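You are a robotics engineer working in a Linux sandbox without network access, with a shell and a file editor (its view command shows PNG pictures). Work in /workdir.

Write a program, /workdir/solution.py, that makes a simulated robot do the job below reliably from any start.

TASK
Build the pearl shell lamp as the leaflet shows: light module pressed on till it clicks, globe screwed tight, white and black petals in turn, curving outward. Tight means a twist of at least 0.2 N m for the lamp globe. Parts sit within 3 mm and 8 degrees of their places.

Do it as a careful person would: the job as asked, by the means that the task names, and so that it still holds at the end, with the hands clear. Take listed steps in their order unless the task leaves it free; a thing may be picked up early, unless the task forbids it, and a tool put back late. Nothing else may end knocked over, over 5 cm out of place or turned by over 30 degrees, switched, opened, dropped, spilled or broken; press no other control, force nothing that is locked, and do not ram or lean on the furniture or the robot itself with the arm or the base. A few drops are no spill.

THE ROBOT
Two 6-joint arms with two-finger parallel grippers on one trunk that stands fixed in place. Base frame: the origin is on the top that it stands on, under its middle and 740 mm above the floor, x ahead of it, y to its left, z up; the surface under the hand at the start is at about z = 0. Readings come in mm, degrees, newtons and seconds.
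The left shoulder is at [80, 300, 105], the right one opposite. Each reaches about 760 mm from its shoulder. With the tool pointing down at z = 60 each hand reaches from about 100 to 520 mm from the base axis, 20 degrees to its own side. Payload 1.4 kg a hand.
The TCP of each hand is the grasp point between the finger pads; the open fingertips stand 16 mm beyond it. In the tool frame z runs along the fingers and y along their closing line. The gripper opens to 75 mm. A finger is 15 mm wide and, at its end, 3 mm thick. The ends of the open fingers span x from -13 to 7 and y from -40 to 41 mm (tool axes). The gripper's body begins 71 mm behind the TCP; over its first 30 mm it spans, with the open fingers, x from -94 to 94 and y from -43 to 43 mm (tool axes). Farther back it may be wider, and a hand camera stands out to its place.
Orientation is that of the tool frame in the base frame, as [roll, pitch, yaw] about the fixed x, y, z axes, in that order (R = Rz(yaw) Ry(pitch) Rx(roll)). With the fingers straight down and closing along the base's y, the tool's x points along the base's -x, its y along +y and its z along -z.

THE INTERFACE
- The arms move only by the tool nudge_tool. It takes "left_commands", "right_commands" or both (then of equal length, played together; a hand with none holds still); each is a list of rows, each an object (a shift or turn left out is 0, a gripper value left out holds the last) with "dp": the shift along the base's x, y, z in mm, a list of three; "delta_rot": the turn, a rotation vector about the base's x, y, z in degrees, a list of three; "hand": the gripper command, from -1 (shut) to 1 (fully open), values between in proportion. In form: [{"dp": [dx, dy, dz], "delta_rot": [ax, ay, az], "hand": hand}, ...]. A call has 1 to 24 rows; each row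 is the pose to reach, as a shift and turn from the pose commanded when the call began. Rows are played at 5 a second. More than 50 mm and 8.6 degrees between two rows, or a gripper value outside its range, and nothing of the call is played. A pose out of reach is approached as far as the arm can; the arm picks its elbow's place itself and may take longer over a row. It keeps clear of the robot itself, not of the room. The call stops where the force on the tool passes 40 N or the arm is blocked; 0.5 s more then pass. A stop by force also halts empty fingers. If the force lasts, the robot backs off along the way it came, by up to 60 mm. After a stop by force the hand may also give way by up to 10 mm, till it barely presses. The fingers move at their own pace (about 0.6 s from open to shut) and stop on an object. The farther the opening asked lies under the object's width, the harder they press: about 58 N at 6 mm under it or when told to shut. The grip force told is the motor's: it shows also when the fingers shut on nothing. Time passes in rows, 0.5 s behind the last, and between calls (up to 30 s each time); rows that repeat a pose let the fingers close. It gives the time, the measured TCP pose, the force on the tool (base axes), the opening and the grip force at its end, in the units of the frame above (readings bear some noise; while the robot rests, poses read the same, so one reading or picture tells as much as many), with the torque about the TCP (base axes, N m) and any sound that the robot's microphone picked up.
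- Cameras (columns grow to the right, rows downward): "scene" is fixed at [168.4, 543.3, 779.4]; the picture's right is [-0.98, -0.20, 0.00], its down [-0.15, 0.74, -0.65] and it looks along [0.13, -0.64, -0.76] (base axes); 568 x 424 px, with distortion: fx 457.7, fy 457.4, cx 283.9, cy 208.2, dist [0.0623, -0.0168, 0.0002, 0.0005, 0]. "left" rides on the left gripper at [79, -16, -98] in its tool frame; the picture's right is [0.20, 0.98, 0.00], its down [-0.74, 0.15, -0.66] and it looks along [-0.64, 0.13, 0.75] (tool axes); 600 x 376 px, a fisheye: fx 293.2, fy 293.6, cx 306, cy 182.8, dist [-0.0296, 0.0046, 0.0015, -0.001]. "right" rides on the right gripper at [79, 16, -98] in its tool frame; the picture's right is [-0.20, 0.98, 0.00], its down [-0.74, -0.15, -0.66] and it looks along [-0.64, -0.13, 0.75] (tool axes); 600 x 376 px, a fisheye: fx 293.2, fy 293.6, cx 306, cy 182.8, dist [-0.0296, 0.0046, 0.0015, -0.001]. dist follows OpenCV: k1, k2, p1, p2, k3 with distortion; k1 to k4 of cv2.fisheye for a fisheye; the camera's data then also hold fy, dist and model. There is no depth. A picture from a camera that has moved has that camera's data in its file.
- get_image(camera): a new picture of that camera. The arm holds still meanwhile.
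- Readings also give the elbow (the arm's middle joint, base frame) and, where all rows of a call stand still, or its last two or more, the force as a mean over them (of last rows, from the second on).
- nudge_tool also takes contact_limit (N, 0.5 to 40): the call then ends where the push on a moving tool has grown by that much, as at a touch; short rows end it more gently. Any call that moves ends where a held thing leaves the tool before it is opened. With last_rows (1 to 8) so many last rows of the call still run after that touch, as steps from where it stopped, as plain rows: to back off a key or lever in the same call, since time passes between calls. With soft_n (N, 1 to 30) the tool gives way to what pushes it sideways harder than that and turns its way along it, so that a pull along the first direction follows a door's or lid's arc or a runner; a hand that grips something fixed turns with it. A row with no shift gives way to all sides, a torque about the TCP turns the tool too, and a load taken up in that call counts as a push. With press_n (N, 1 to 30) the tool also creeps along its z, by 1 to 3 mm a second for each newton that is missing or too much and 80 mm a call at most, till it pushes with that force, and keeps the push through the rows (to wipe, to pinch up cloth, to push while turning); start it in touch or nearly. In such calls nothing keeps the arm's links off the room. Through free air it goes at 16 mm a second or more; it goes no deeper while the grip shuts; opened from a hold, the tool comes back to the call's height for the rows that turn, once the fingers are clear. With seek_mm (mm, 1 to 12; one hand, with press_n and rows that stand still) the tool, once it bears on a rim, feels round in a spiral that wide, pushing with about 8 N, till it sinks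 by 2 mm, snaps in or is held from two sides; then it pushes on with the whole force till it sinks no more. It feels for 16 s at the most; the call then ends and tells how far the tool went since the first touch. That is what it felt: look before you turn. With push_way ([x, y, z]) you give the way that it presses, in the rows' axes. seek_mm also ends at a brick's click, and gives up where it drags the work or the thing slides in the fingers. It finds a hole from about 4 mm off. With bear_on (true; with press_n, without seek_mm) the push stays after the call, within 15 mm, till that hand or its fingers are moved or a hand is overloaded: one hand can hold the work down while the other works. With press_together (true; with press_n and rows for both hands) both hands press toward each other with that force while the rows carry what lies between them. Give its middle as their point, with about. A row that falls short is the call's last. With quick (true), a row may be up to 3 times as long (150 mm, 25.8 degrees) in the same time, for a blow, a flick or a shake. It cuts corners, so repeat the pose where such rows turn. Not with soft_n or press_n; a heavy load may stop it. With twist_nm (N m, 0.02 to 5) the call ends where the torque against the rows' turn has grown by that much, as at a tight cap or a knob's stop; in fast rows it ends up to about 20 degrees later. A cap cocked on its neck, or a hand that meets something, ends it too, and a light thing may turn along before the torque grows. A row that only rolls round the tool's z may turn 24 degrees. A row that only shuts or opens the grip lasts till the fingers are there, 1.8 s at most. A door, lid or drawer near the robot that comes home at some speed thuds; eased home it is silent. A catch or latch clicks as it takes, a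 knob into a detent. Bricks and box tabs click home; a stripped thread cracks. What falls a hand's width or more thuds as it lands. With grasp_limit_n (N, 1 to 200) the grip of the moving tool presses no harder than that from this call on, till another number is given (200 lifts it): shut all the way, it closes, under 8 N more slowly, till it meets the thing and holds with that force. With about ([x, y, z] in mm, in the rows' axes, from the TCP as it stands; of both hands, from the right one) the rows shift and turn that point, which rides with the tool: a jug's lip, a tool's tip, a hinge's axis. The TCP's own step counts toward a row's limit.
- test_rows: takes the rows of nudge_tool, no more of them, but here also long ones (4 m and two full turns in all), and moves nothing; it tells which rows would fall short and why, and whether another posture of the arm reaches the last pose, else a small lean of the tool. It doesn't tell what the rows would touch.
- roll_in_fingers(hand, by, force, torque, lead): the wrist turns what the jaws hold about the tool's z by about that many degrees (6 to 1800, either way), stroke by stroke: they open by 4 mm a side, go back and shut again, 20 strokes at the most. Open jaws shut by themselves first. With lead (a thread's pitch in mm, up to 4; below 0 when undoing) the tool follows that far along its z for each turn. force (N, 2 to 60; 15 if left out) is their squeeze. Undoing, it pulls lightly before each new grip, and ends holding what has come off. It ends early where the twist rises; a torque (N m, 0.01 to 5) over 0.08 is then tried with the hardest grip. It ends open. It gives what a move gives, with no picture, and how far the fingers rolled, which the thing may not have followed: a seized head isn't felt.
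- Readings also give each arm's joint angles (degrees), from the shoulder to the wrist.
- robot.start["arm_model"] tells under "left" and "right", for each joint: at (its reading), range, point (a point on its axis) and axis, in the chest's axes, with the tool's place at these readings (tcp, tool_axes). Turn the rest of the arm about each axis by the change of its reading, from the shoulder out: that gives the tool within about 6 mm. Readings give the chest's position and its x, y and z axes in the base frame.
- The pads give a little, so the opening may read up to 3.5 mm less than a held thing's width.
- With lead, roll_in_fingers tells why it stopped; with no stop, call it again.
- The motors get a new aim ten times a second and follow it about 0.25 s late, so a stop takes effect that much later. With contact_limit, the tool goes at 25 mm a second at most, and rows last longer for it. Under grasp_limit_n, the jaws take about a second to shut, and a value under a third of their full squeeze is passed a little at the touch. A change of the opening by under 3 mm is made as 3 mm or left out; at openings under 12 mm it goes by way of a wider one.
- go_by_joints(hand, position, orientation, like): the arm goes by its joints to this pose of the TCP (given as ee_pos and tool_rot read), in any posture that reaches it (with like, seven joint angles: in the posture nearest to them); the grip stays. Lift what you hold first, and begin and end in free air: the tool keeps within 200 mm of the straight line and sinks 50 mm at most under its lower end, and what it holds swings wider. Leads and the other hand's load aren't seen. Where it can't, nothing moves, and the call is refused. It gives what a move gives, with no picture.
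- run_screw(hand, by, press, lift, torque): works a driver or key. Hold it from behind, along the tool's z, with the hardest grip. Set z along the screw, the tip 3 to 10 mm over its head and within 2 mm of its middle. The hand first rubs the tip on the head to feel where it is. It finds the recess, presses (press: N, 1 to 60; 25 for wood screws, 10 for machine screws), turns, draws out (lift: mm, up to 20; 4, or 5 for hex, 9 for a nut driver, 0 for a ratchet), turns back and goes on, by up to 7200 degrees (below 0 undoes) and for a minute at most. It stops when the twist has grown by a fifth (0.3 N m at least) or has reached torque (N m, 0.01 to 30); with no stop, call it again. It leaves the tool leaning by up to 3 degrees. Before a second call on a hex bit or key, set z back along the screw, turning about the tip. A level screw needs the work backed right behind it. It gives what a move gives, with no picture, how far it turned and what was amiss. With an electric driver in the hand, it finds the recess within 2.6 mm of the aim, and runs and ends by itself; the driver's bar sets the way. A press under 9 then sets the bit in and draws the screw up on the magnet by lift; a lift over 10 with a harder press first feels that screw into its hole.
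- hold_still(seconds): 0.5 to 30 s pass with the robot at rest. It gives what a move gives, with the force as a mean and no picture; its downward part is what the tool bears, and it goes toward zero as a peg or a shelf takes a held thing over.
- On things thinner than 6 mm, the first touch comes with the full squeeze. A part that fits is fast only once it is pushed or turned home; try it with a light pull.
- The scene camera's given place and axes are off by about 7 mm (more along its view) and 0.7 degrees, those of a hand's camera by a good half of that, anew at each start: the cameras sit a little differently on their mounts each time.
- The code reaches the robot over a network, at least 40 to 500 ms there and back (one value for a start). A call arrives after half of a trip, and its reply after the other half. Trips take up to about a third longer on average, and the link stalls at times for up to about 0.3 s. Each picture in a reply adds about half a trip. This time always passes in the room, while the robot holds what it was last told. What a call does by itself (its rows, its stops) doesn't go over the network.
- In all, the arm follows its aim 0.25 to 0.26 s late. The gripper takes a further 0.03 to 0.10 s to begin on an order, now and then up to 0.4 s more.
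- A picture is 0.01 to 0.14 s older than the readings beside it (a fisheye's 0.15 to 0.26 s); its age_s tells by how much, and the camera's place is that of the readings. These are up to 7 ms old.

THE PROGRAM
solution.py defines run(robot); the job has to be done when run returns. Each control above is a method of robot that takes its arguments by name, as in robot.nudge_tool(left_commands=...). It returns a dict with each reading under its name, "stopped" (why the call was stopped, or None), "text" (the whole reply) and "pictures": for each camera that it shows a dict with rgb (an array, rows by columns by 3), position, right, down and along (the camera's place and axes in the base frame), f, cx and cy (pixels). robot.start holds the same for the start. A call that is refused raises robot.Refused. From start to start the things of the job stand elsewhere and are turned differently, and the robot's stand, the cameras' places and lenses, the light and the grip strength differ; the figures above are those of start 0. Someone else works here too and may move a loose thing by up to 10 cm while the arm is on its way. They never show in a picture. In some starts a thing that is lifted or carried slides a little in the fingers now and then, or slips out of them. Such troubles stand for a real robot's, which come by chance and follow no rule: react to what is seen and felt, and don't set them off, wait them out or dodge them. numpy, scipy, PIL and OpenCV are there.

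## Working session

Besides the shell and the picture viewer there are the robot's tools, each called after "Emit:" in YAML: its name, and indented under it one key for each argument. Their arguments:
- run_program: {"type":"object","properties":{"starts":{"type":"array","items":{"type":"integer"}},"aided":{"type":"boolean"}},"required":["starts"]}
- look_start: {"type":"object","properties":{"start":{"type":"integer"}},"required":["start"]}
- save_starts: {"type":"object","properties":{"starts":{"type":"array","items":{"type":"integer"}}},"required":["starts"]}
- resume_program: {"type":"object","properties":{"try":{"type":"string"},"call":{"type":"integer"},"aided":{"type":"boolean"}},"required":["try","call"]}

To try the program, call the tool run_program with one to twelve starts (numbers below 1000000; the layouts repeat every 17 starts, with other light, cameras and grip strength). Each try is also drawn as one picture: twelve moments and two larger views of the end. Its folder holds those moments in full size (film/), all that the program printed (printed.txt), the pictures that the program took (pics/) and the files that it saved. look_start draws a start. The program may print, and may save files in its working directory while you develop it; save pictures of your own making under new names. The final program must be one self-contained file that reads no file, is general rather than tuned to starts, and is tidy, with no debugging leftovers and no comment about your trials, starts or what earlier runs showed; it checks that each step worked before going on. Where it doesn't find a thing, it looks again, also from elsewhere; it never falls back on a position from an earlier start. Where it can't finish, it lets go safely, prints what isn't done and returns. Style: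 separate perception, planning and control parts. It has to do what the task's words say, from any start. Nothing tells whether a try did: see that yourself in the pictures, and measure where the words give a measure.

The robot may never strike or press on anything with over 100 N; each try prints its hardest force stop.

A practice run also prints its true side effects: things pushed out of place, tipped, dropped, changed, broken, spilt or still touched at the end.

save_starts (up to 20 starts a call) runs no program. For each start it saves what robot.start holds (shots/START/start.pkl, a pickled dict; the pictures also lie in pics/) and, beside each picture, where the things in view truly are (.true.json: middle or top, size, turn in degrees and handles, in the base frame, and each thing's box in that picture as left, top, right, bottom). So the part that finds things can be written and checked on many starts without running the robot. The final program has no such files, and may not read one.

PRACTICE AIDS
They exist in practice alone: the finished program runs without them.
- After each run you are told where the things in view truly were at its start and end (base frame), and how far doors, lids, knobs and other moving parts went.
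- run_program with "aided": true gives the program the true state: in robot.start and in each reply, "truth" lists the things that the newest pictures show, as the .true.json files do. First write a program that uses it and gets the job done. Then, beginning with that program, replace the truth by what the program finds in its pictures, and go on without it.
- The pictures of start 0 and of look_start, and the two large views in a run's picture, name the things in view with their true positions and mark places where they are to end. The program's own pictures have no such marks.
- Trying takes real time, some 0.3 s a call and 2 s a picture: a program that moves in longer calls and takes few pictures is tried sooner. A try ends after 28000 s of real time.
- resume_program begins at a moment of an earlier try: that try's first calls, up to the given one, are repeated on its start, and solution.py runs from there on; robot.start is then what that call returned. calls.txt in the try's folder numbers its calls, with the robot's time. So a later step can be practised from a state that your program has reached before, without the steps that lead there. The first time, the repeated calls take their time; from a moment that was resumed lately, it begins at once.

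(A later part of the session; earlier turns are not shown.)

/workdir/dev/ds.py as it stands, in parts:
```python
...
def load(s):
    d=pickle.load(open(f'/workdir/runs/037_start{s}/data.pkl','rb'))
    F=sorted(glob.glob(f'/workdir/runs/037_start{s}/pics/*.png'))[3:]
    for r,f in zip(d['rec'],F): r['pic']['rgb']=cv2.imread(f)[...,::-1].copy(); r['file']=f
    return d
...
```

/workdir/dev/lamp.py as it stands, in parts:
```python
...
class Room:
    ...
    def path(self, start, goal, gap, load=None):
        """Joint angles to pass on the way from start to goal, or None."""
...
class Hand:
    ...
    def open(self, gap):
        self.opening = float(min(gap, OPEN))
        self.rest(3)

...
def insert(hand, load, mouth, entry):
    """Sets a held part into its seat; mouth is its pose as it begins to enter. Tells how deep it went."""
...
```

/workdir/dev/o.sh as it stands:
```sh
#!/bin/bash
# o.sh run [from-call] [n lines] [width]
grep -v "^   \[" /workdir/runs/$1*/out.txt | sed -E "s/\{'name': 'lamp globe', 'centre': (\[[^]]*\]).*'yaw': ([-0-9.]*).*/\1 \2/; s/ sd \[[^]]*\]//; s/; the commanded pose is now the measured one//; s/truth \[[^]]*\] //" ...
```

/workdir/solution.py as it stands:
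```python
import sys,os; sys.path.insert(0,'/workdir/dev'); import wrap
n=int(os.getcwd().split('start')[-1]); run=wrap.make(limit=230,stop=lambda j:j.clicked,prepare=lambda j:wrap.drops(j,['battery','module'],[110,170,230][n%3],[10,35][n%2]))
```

Emit:
run_program:
  starts: [138,139,140,141,147,148]
  aided: true

```text
start 138: the program ran to its end; ended at 254 s after 153 calls; force stops 0; side effects: none; picture: runs/051_start138/film.png
truly, at the start (base frame, mm): lamp base middle [170.0, -78.0, 31.0], turned 109.0 degrees; lamp battery middle [288.0, 86.0, 20.0], turned -152.0 degrees; white shell petal middle [157.0, 103.0, 10.0], turned -142.0 degrees; white shell petal middle [420.0, 133.0, 15.0], turned -103.0 degrees; white shell petal middle [431.0, 244.0, 10.0], turned -157.0 degrees; black shell petal middle [363.0, -466.0, 16.0], turned 180.0 degrees; black shell petal middle [213.0, -324.0, 10.0], turned 155.0 degrees; black shell petal middle [482.0, -205.0, 10.0], turned 71.0 degrees; light module middle [411.0, -174.0, 12.0], turned 37.0 degrees; lamp globe middle [341.0, -69.0, 29.0], turned 88.0 degrees; leaflet middle [597.0, 82.0, 133.0], turned -86.0 degrees; polished half shell middle [670.0, -450.0, 6.0], turned -90.0 degrees; polished half shell middle [610.0, -600.0, 6.0], turned -20.0 degrees
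truly, at the end (base frame, mm): lamp base middle [201.0, -132.0, 31.0], turned 109.0 degrees; lamp battery middle [200.0, -132.0, 60.0], turned -88.0 degrees; white shell petal middle [157.0, 103.0, 10.0], turned -142.0 degrees; white shell petal middle [420.0, 133.0, 15.0], turned -103.0 degrees; white shell petal middle [431.0, 244.0, 10.0], turned -157.0 degrees; black shell petal middle [363.0, -466.0, 16.0], turned 180.0 degrees; black shell petal middle [213.0, -324.0, 10.0], turned 155.0 degrees; black shell petal middle [482.0, -205.0, 10.0], turned 71.0 degrees; light module middle [366.0, -131.0, 12.0], turned 13.0 degrees; lamp globe middle [310.0, -68.0, 29.0], turned 178.0 degrees; leaflet middle [597.0, 82.0, 133.0], turned -86.0 degrees; polished half shell middle [670.0, -450.0, 6.0], turned -90.0 degrees
2 troubles;  | [153 254s] END cpu 25

start 139: the program ran to its end; ended at 374 s after 233 calls; force stops 0; side effects: none; picture: runs/051_start139/film.png
truly, at the start (base frame, mm): lamp base middle [376.0, -18.0, 31.0], turned 4.0 degrees; lamp battery middle [275.0, 309.0, 20.0], turned -56.0 degrees; white shell petal middle [173.0, 113.0, 10.0], turned 23.0 degrees; white shell petal middle [325.0, 158.0, 10.0], turned 136.0 degrees; white shell petal middle [448.0, 161.0, 10.0], turned -171.0 degrees; black shell petal middle [547.0, -194.0, 10.0], turned -87.0 degrees; black shell petal middle [208.0, -101.0, 10.0], turned -85.0 degrees; black shell petal middle [93.0, -99.0, 10.0], turned 96.0 degrees; light module middle [565.0, -113.0, 12.0], turned -103.0 degrees; lamp globe middle [241.0, -251.0, 29.0], turned -159.0 degrees; leaflet middle [634.0, 198.0, 133.0], turned -83.0 degrees; polished half shell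 middle [670.0, -350.0, 6.0], turned -90.0 degrees; polished half shell middle [610.0, -500.0, 6.0], turned -20.0 degrees
truly, at the end (base frame, mm): lamp base middle [376.0, -18.0, 31.0], turned 4.0 degrees; lamp battery middle [376.0, -18.0, 60.0], turned -25.0 degrees; white shell petal middle [173.0, 113.0, 10.0], turned 23.0 degrees; white shell petal middle [325.0, 158.0, 10.0], turned 136.0 degrees; white shell petal middle [448.0, 161.0, 10.0], turned -171.0 degrees; black shell petal middle [547.0, -194.0, 10.0], turned -87.0 degrees; black shell petal middle [208.0, -101.0, 10.0], turned -85.0 degrees; black shell petal middle [93.0, -99.0, 10.0], turned 96.0 degrees; light module middle [673.0, -93.0, 12.0], turned -54.0 degrees; lamp globe middle [241.0, -251.0, 29.0], turned -159.0 degrees; polished half shell middle [670.0, -350.0, 6.0], turned -90.0 degrees; leaflet middle [634.0, 198.0, 133.0], turned -83.0 degrees; polished half shell middle [610.0, -500.0, 6.0], turned -20.0 degrees
3 troubles;  | [233 374s] END cpu 29

start 140: the program ran to its end; ended at 258 s after 136 calls; force stops 0; side effects: none; picture: runs/051_start140/film.png
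truly, at the start (base frame, mm): lamp base middle [219.0, 35.0, 31.0], turned -147.0 degrees; lamp battery middle [149.0, -132.0, 20.0], turned -44.0 degrees; white shell petal middle [410.0, 43.0, 10.0], turned -35.0 degrees; white shell petal middle [449.0, 167.0, 10.0], turned 162.0 degrees; white shell petal middle [246.0, 231.0, 10.0], turned -136.0 degrees; black shell petal middle [169.0, -312.0, 10.0], turned 80.0 degrees; black shell petal middle [501.0, -415.0, 10.0], turned 6.0 degrees; black shell petal middle [414.0, -318.0, 16.0], turned -97.0 degrees; light module middle [427.0, -249.0, 12.0], turned -85.0 degrees; lamp globe middle [416.0, -69.0, 29.0], turned 8.0 degrees; leaflet middle [616.0, -19.0, 133.0], turned -89.0 degrees; polished half shell middle [670.0, -500.0, 6.0], turned -90.0 degrees; polished half shell middle [610.0, -650.0, 6.0], turned -20.0 degrees
truly, at the end (base frame, mm): lamp base middle [219.0, 35.0, 31.0], turned -147.0 degrees; lamp battery middle [219.0, 35.0, 60.0], turned -180.0 degrees; white shell petal middle [410.0, 43.0, 10.0], turned -35.0 degrees; white shell petal middle [449.0, 167.0, 10.0], turned 162.0 degrees; white shell petal middle [246.0, 231.0, 10.0], turned -136.0 degrees; black shell petal middle [169.0, -312.0, 10.0], turned 80.0 degrees; black shell petal middle [501.0, -415.0, 10.0], turned 6.0 degrees; black shell petal middle [414.0, -318.0, 16.0], turned -97.0 degrees; light module middle [671.0, -242.0, 18.0], turned -161.0 degrees; lamp globe middle [416.0, -69.0, 29.0], turned 8.0 degrees; leaflet middle [616.0, -19.0, 133.0], turned -89.0 degrees; polished half shell middle [670.0, -500.0, 6.0], turned -90.0 degrees
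2 troubles;  | [136 257s] END cpu 25

start 141: the program ran to its end; ended at 274 s after 154 calls; force stops 0; side effects: none; picture: runs/051_start141/film.png
truly, at the start (base frame, mm): lamp base middle [395.0, 28.0, 31.0], turned 164.0 degrees; lamp battery middle [205.0, -175.0, 20.0], turned 8.0 degrees; white shell petal middle [110.0, 117.0, 10.0], turned 10.0 degrees; white shell petal middle [449.0, 348.0, 10.0], turned 13.0 degrees; white shell petal middle [267.0, 262.0, 10.0], turned -133.0 degrees; black shell petal middle [115.0, -77.0, 10.0], turned -102.0 degrees; black shell petal middle [216.0, -21.0, 10.0], turned -32.0 degrees; black shell petal middle [494.0, -252.0, 10.0], turned 79.0 degrees; light module middle [139.0, 56.0, 12.0], turned 95.0 degrees; lamp globe middle [318.0, -346.0, 29.0], turned -73.0 degrees; polished half shell middle [670.0, -350.0, 6.0], turned -90.0 degrees; leaflet middle [664.0, 128.0, 133.0], turned -90.0 degrees; polished half shell middle [610.0, -500.0, 6.0], turned -20.0 degrees
truly, at the end (base frame, mm): lamp base middle [395.0, 28.0, 31.0], turned 164.0 degrees; lamp battery middle [395.0, 28.0, 60.0], turned -5.0 degrees; white shell petal middle [110.0, 117.0, 10.0], turned 10.0 degrees; white shell petal middle [449.0, 348.0, 10.0], turned 13.0 degrees; white shell petal middle [267.0, 262.0, 10.0], turned -133.0 degrees; black shell petal middle [115.0, -77.0, 10.0], turned -102.0 degrees; black shell petal middle [216.0, -21.0, 10.0], turned -32.0 degrees; black shell petal middle [494.0, -252.0, 10.0], turned 79.0 degrees; light module middle [156.0, -39.0, 12.0], turned -70.0 degrees; lamp globe middle [318.0, -346.0, 29.0], turned -73.0 degrees
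2 troubles;  | [154 274s] END cpu 25

start 147: the program ran to its end; ended at 282 s after 148 calls; force stops 0; side effects: none; picture: runs/051_start147/film.png
truly, at the start (base frame, mm): lamp base middle [190.0, 104.0, 31.0], turned 73.0 degrees; lamp battery middle [287.0, 531.0, 20.0], turned -104.0 degrees; white shell petal middle [247.0, 336.0, 10.0], turned 151.0 degrees; white shell petal middle [386.0, 194.0, 10.0], turned 12.0 degrees; black shell petal middle [223.0, -112.0, 10.0], turned -176.0 degrees; black shell petal middle [428.0, -178.0, 10.0], turned -13.0 degrees; black shell petal middle [312.0, -147.0, 10.0], turned 43.0 degrees; light module middle [427.0, 304.0, 12.0], turned 167.0 degrees; lamp globe middle [491.0, 52.0, 29.0], turned -3.0 degrees; leaflet middle [610.0, 394.0, 133.0], turned -102.0 degrees; polished half shell middle [610.0, -300.0, 6.0], turned -20.0 degrees; polished half shell middle [670.0, -150.0, 6.0], turned -90.0 degrees
truly, at the end (base frame, mm): lamp base middle [190.0, 104.0, 31.0], turned 73.0 degrees; lamp battery middle [191.0, 104.0, 60.0], turned -73.0 degrees; white shell petal middle [247.0, 336.0, 10.0], turned 151.0 degrees; white shell petal middle [144.0, 367.0, 10.0], turned 174.0 degrees; white shell petal middle [386.0, 194.0, 10.0], turned 12.0 degrees; black shell petal middle [223.0, -112.0, 10.0], turned -176.0 degrees; black shell petal middle [428.0, -178.0, 10.0], turned -13.0 degrees; black shell petal middle [312.0, -147.0, 10.0], turned 43.0 degrees; light module middle [449.0, 402.0, 12.0], turned 167.0 degrees; leaflet middle [610.0, 394.0, 133.0], turned -102.0 degrees
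2 troubles;  | [148 282s] END cpu 26

start 148: the program ran to its end; ended at 260 s after 150 calls; force stops 0; side effects: none; picture: runs/051_start148/film.png
truly, at the start (base frame, mm): lamp base middle [356.0, -13.0, 31.0], turned -98.0 degrees; lamp battery middle [102.0, -37.0, 20.0], turned -146.0 degrees; white shell petal middle [173.0, 154.0, 10.0], turned -19.0 degrees; white shell petal middle [310.0, 109.0, 10.0], turned 108.0 degrees; white shell petal middle [250.0, 195.0, 10.0], turned -109.0 degrees; black shell petal middle [185.0, 1.0, 10.0], turned -147.0 degrees; black shell petal middle [253.0, -302.0, 10.0], turned 46.0 degrees; black shell petal middle [285.0, -196.0, 10.0], turned 85.0 degrees; light module middle [470.0, -200.0, 12.0], turned -144.0 degrees; lamp globe middle [179.0, -152.0, 29.0], turned -74.0 degrees; leaflet middle [602.0, 113.0, 133.0], turned -94.0 degrees; polished half shell middle [670.0, -400.0, 6.0], turned -90.0 degrees; polished half shell middle [610.0, -550.0, 6.0], turned -20.0 degrees
truly, at the end (base frame, mm): lamp base middle [356.0, -13.0, 31.0], turned -98.0 degrees; lamp battery middle [355.0, -13.0, 60.0], turned 142.0 degrees; white shell petal middle [176.0, 162.0, 10.0], turned -18.0 degrees; white shell petal middle [310.0, 109.0, 10.0], turned 108.0 degrees; white shell petal middle [250.0, 195.0, 10.0], turned -109.0 degrees; black shell petal middle [185.0, 1.0, 10.0], turned -147.0 degrees; black shell petal middle [253.0, -302.0, 10.0], turned 46.0 degrees; black shell petal middle [285.0, -196.0, 10.0], turned 85.0 degrees; light module middle [601.0, -155.0, 12.0], turned 2.0 degrees; lamp globe middle [179.0, -152.0, 29.0], turned -74.0 degrees; polished half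 shell middle [670.0, -400.0, 6.0], turned -90.0 degrees; leaflet middle [602.0, 113.0, 133.0], turned -94.0 degrees; polished half shell middle [610.0, -550.0, 6.0], turned -20.0 degrees
2 troubles;  | [150 260s] END cpu 24
```

```bash
cd /workdir; dev/o.sh 051_start138 42 36 170; for s in 139 140 141 147 148; do echo "== $s"; grep -E "DROP|found|Trying|PICK|PASS|FIT|Error|search|File" runs/051_start$s/out.txt | sed -E 's/truth \[[^]]*\] //' | cut -c1-130 | head -16; done
```

```text
[42 57s] survey: base [170.2 -78.9] missing []
[42 57s] base turn 24 yaw -71.5
[45 80s]   lamp True slots 6 seen 0.77 m 0.86 tilt 0 err [-2.4 -0.8 0.6] dtilt 0.0
[57 98s]   lamp True slots 4 seen 0.76 m 0.86 tilt 0 err [-2.2 -1. 0.6] dtilt 0.3
[57 98s] base turn 0 yaw -70.8
[57 98s] PICK battery right cost 3.6 w 27.0 open 46 gc 0.0 at [289.2 84.6 20. ] down 0.
[62 106s]   take tilt 0 err [-3.7 -2.6 -2. ] dtilt 1.6
[65 112s]   gap 26.7 slip [ 0. 0. 1. 0. -0. 0.]
[67 114s]   load own True 1 seen 0.63 q 0.97 step [-0.3 0.1 -0.6 0.1 -0.2 -0. ] tilt 0 err [-4.2 -2.3 -2.2] dtilt 1.3
[72 121s] DROP battery [285.7 83. 109.4] ([384.0, 60.0, 20.0], 180)
Trying again: dropped.
[74 124s] search battery [285.7 83.1 109.5]
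[88 151s]   found [385. 60.2 20. ] ev 1.20 tilt 180 err [ 1. 0.2 -0. ] dtilt -0.0
[88 151s] PICK battery left cost 9.2 w 27.0 open 46 gc 1.0 at [385. 60.2 20. ] down 30.
[94 159s]   take tilt 180 err [ 1.9 -1.2 -0.3] dtilt -0.8
[97 165s]   gap 27.2 slip [ 0.2 0. 1.4 0. -0.1 0. ]
[99 167s]   load own True 1 seen 0.56 q 0.99 step [ 0.4 0. -0. 0.1 0. -0. ] tilt 180 err [ 2.2 -1.1 -1.1] dtilt -0.9
[99 167s] PASS cost 6.7 [361.7 -43.5 150.6]
[103 176s]   load own True 1 seen 0.58 q 1.00 step [-0.2 -0.2 0.9 0.4 4.6 -0. ] tilt 66 err [ 4.5 -3.4 4.7] dtilt -5.1
[107 183s]   take tilt 66 err [-2. -1. -0.8] dtilt -1.0
[110 189s]   gap 27.3 slip [ 0.1 -0. 0.6 -0. -0.1 -0. ]
[114 193s]   load other True 1 seen 0.85 q 0.96 step [ 0.1 -0.9 -0.1 -0.7 -0.1 0. ] tilt 66 err [-0.3 -1.1 -1.4] dtilt -0.7
[115 193s]   load own True 1 seen 0.70 q 0.94 step [ 0.8 1.1 -2.9 1.9 -1.5 -0. ] tilt 66 err [-0.8 1.3 -2.5] dtilt -0.0
[116 198s] FIT right cost 1.3 [ 198.8 -132.8 40. ] down 2.
[120 204s]   load own True 1 seen 0.71 q 0.87 step [-0.3 0.1 0. 0.1 0.3 -0. ] tilt 12 err [ 0.1 -0.9 -1.3] dtilt -0.3
[120 204s]   lamp True slots 5 seen 0.67 m 0.82 tilt 0 err [-1.9 -1.4 0.7] dtilt 0.2
[129 220s]   insert 22.8 [2.6 0.1 6.7] [ 1.9 -0.8 -0.1] [ 1.7 -1.4 -2.1] [ 0.5 -2.2 -4.3] [ 0.2 -1.7 -5.6] [ 0.2 -2.1 -8.7] [ -0. -2. -13.8] [ -0.2 -1.8 -18.2] [ -0.1 -1.
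[133 225s]   lamp True slots 6 seen 0.68 m 0.82 tilt 0 err [-2.3 -1.4 0.5] dtilt 0.2
[133 225s]   fitted battery [ 0.2 1.9 1.3 2.2 -0.2 -0. ] seen 0.68 m 0.87 tilt 0 err [-1. -1.4 0. ] dtilt 0.0
[133 225s] PICK module right cost 2.8 w 35.5 open 54 gc 0.0 at [ 409.2 -176.1 12. ] down 0.
[138 233s]   take tilt 0 err [-2.6 0.9 -1.3] dtilt 0.4
[141 239s]   gap 36.3 slip [0.1 0. 1.1 0. 0.2 0. ]
[143 241s]   load own True 1 seen 0.62 q 1.00 step [-0.1 -0. 0.3 0. 0.1 0. ] tilt 0 err [-2.6 0.1 -1.2] dtilt 0.7
[148 247s] DROP module [ 406.1 -171.7 109.2] ([366.0, -131.0, 12.0], 0)
Trying again: dropped.
[150 250s] search module [ 406. -171.7 109.1]
== 139
[42 61s] PICK battery left cost 5.1 w 27.0 open 46 gc 1.0 at [277.7 310.9 20. ] down 30.
[57 104s] DROP battery [272.9 308.7 169.6] ([268.0, 312.0, 14.0], 90)
Trying again: dropped.
[59 108s] search battery [272.8 308.6 169.6]
[68 121s]   found [269.8 313. 14. ] ev 2.48 tilt 90 err [ 1.8 1. -0. ] dtilt 0.0
[68 121s] PICK battery left cost 7.3 w 27.0 open 46 gc 1.5 at [269.8 313. 14. ] down 45.
[72 128s] search battery [269.8 313. 14. ]
[81 140s]   found [259.1 391. 14. ] ev 2.37 tilt 90 err [2.1 1. 0. ] dtilt -0.0
[81 140s] PICK battery left cost 10.0 w 27.0 open 46 gc 1.5 at [259.1 391. 14. ] down 0.
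[91 154s] PASS cost 7.2 [395.9 -50.4 129.2]
[107 183s] FIT right cost 1.4 [378.1 -18.1 40. ] down 25.4
[128 219s] PICK module right cost 4.7 w 35.5 open 54 gc 1.0 at [ 564.9 -112.8 11.9] down 30.
[143 242s] DROP module [ 558.9 -114.5 167.9] ([673.0, -93.0, 12.0], 180)
Trying again: dropped.
[145 246s] search module [ 558.9 -114.5 168. ]
Trying again: the module is nowhere to be seen.
== 140
[42 67s] PICK battery right cost 3.9 w 27.0 open 46 gc 0.0 at [ 150.5 -132.2 20.1] down 0.
[56 113s] DROP battery [ 150.9 -132. 87.1] ([165.0, -98.0, 14.0], 90)
Trying again: dropped.
[58 116s] search battery [ 150.7 -132.1 87.3]
[68 131s]   found [168.1 -97.2 14.1] ev 2.33 tilt 90 err [3.1 0.8 0.1] dtilt 0.0
[68 131s] PICK battery right cost 9.4 w 27.0 open 46 gc 1.5 at [168.1 -97.2 14.1] down 15.
[79 152s] PASS cost 6.4 [336.7 97. 128.5]
[96 184s] FIT left cost 1.5 [219.9 35.2 40.2] down 3.1
[114 218s] PICK module right cost 3.4 w 35.5 open 54 gc 0.5 at [ 425.8 -249. 11.9] down 15.
[131 251s] DROP module [ 423.5 -250.2 230.4] ([671.0, -242.0, 18.0], 90)
Trying again: dropped.
[133 255s] search module [ 423.5 -250.2 230.5]
  File "/workdir/dev/wrap.py", line 114, in run
  File "/workdir/dev/lamp.py", line 2528, in run
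  File "/workdir/dev/wrap.py", line 34, in g
  File "/workdir/dev/lamp.py", line 2515, in advance
== 141
[42 60s] PICK battery left cost 4.8 w 27.0 open 46 gc 0.5 at [ 204.4 -176.9 20. ] down 15.
[58 106s] DROP battery [ 199.9 -176.6 109.5] ([237.0, -143.0, 14.0], 90)
Trying again: dropped.
[60 110s] search battery [ 199.9 -176.6 109.5]
[74 140s]   found [ 234.4 -143.3 14.1] ev 3.07 tilt 90 err [-2.6 -0.3 0.1] dtilt 0.0
[74 140s] PICK battery right cost 10.0 w 27.0 open 46 gc 1.5 at [ 234.4 -143.3 14.1] down 15.
[84 157s] PASS cost 7.2 [294.4 -87.1 134.9]
[100 184s] FIT left cost 1.4 [394.3 26.8 39.9] down 28.1
[121 219s] PICK module left cost 3.4 w 35.5 open 54 gc 0.5 at [137.8 56.4 12. ] down 15.
[136 242s] DROP module [133.1 57.7 109.6] ([156.0, -39.0, 12.0], 180)
Trying again: dropped.
[138 245s] search module [133.1 57.7 109.5]
  File "/workdir/dev/wrap.py", line 114, in run
  File "/workdir/dev/lamp.py", line 2528, in run
  File "/workdir/dev/wrap.py", line 34, in g
  File "/workdir/dev/lamp.py", line 2515, in advance
== 147
[42 64s] PICK battery left cost 2.7 w 27.0 open 46 gc 0.0 at [287.6 532.2 20. ] down 0.
[57 111s] DROP battery [287.2 529.6 107.9] ([304.0, 508.0, 14.0], 90)
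Trying again: dropped.
[59 115s] search battery [287.2 529.6 107.9]
[68 128s]   found [304.7 507.7 14. ] ev 2.68 tilt 90 err [ 0.7 -0.3 0. ] dtilt 0.0
[68 128s] PICK battery left cost 10.3 w 27.0 open 46 gc 1.5 at [304.7 507.7 14. ] down 0.
[79 149s] PASS cost 7.6 [395.9 -50.4 129.2]
[96 181s] FIT right cost 1.4 [191.6 104.3 40.2] down 28.
[114 213s] PICK module left cost 2.8 w 35.5 open 54 gc 0.0 at [425.6 303.9 12. ] down 0.
[131 246s] DROP module [426.2 304.4 108.5] ([449.0, 402.0, 12.0], 180)
Trying again: dropped.
[133 249s] search module [426.2 304.4 108.5]
  File "/workdir/dev/wrap.py", line 114, in run
  File "/workdir/dev/lamp.py", line 2528, in run
  File "/workdir/dev/wrap.py", line 34, in g
  File "/workdir/dev/lamp.py", line 2515, in advance
== 148
[42 56s] PICK battery right cost 4.3 w 27.0 open 46 gc 0.5 at [103. -35. 20.1] down 15.
[57 98s] DROP battery [103.4 -39. 169.8] ([157.0, 87.0, 14.0], 90)
Trying again: dropped.
[59 102s] search battery [103.4 -39. 169.8]
[87 158s]   found [157. 87.6 14. ] ev 3.26 tilt 90 err [ 0. 0.6 -0. ] dtilt 0.0
[87 158s] PICK battery left cost 9.1 w 27.0 open 46 gc 1.5 at [157. 87.6 14. ] down 0.
[97 174s] PASS cost 6.3 [308. 24.3 141.2]
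[114 203s] FIT right cost 1.4 [356.9 -14.8 40. ] down 14.3
[130 231s] PICK module right cost 3.4 w 35.5 open 54 gc 0.5 at [ 466.4 -202.6 11.9] down 15.
[145 255s] DROP module [ 464.9 -202.2 169. ] ([601.0, -155.0, 12.0], 180)
Trying again: dropped.
[147 258s] search module [ 464.9 -202.2 169.1]
  File "/workdir/dev/wrap.py", line 114, in run
  File "/workdir/dev/lamp.py", line 2528, in run
  File "/workdir/dev/wrap.py", line 34, in g
  File "/workdir/dev/lamp.py", line 2515, in advance
```

```bash
cd /workdir; tail -8 runs/051_start141/out.txt; python3 - <<'EOF'
import sys,pickle; sys.path.insert(0,'/workdir/dev')
import wrap; from wrap import *
L=pickle.load(open('/workdir/runs/051_start138/log.pkl','rb'))['log']
for n,name,k,r in L:
    if 41<n<58:
        s='left' if 'left_commands' in k else 'right'
        print(n,name,k.get('camera') or s,len(k.get(s+'_commands',[])),r.get(s+'_ee_pos'),r.get(s+'_tool_rot'),r.get(s+'_finger_gap'),r.get(s+'_ft_force'),r.get(s+'_moment'),r.get('stopped'),[(t['centre'],t['yaw']) for t in r.get('truth',[]) if t['name']=='lamp base'])
EOF
```

```text
    colours = view.colours(sample(view.rgb, view.camera.project(apply(pose, shape.centres[faces]))[None])[0])
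                           ~~~~~~^^^^^^^^^^^^^^^^^^^^^^^^^^^^^^^^^^^^^^^^^^^^^^^^^^^^^^^^^^^^^^^^^^^^^^^^
  File "/workdir/dev/lamp.py", line 323, in sample
    return cv2.remap(image, pixels[..., 0], pixels[..., 1], cv2.INTER_LINEAR)
           ~~~~~~~~~^^^^^^^^^^^^^^^^^^^^^^^^^^^^^^^^^^^^^^^^^^^^^^^^^^^^^^^^^
cv2.error: OpenCV(4.12.0) /io/opencv/modules/imgproc/src/imgwarp.cpp:1703: error: (-215:Assertion failed) !_map1.empty() in function 'remap'

[154 274s] END cpu 25
42 nudge_tool right 12 [217.4, -451.9, 275.7] [178.3, 42.2, 133.3] 75.0 [-2.6, 0.5, -4.2] [0.1, -0.01, -0.03] None [([170.0, -78.0, 31.0], 109.0)]
43 nudge_tool right 13 [167.7, -67.5, 134.0] [176.4, 2.1, -168.6] 75.0 [-0.3, 0.2, 0.8] [0.01, -0.09, 0.01] None [([170.0, -78.0, 31.0], 109.0)]
44 nudge_tool right 4 [164.7, -67.6, 133.1] [176.8, 1.3, -169.1] 75.0 [1.8, 1.1, 1.5] [0.02, -0.09, 0.06] None [([170.0, -78.0, 31.0], 109.0)]
45 get_image right 0 None None None None None None [([170.0, -78.0, 31.0], 109.0)]
46 nudge_tool right 7 [162.4, -66.4, 79.1] [177.1, 1.2, -169.2] 75.0 [-0.2, -1.0, 2.7] [-0.01, 0.06, 0.04] None [([201.0, -132.0, 31.0], 109.0)]
47 nudge_tool right 4 [161.6, -66.1, 68.8] [176.8, 1.3, -169.1] 75.0 [-1.5, -2.5, 1.4] [-0.02, 0.06, -0.03] None [([201.0, -132.0, 31.0], 109.0)]
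48 nudge_tool right 5 [161.5, -66.1, 68.1] [176.9, 1.2, -168.8] 0.0 [-2.3, -2.8, -0.7] [-0.04, 0.04, -0.03] None [([201.0, -132.0, 31.0], 109.0)]
49 nudge_tool right 2 [161.5, -66.1, 68.1] [176.9, 1.2, -168.8] 0.0 [-1.9, -2.9, -0.6] [-0.05, 0.03, -0.08] None [([201.0, -132.0, 31.0], 109.0)]
50 nudge_tool right 6 [159.9, -67.6, 67.1] [177.7, 2.5, -140.3] 0.0 [-1.1, -3.4, -1.1] [0.0, 0.05, -0.04] None [([201.0, -132.0, 31.0], 109.0)]
51 nudge_tool right 2 [160.3, -68.0, 67.1] [177.7, 2.5, -139.5] 0.0 [-2.3, -3.7, -1.2] [0.0, 0.02, -0.09] None [([201.0, -132.0, 31.0], 109.0)]
52 nudge_tool right 4 [160.2, -68.2, 67.1] [177.7, 2.5, -139.6] 0.0 [0.1, -0.7, -0.3] [0.02, 0.03, 0.02] None [([201.0, -132.0, 31.0], 109.0)]
53 nudge_tool right 3 [159.9, -68.0, 67.1] [177.7, 2.5, -139.5] 74.9 [0.0, 0.1, 0.1] [-0.03, -0.06, -0.01] None [([201.0, -132.0, 31.0], 109.0)]
54 nudge_tool right 8 [160.4, -69.9, 131.5] [177.7, 2.3, -139.6] 75.0 [-1.8, -0.9, -2.4] [0.02, -0.04, -0.01] None [([201.0, -132.0, 31.0], 109.0)]
55 nudge_tool right 4 [151.2, -88.4, 132.2] [179.1, 3.5, -112.1] 75.0 [1.8, 2.3, 1.0] [-0.03, 0.04, -0.07] None [([201.0, -132.0, 31.0], 109.0)]
56 nudge_tool right 2 [151.4, -88.8, 132.0] [179.1, 3.5, -110.7] 75.0 [2.5, 3.7, 2.1] [-0.02, 0.05, -0.04] None [([201.0, -132.0, 31.0], 109.0)]
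57 get_image right 0 None None None None None None [([201.0, -132.0, 31.0], 109.0)]
```

```bash
cd /workdir; wc -l src/*.py; cat solution.py; ls runs | tail -12
```

```text
   140 src/10_geometry.py
   135 src/15_shapes.py
   370 src/20_vision.py
   424 src/25_world.py
   183 src/30_room.py
   504 src/35_routes.py
   274 src/40_control.py
   506 src/50_job.py
  2536 total
import sys,os; sys.path.insert(0,'/workdir/dev'); import wrap
n=int(os.getcwd().split('start')[-1]); run=wrap.make(limit=230,stop=lambda j:j.clicked,prepare=lambda j:wrap.drops(j,['battery','module'],[110,170,230][n%3],[10,35][n%2]))
050_start139
050_start142
050_start143
050_start144
050_start149
050_start150
051_start138
051_start139
051_start140
051_start141
051_start147
051_start148
```

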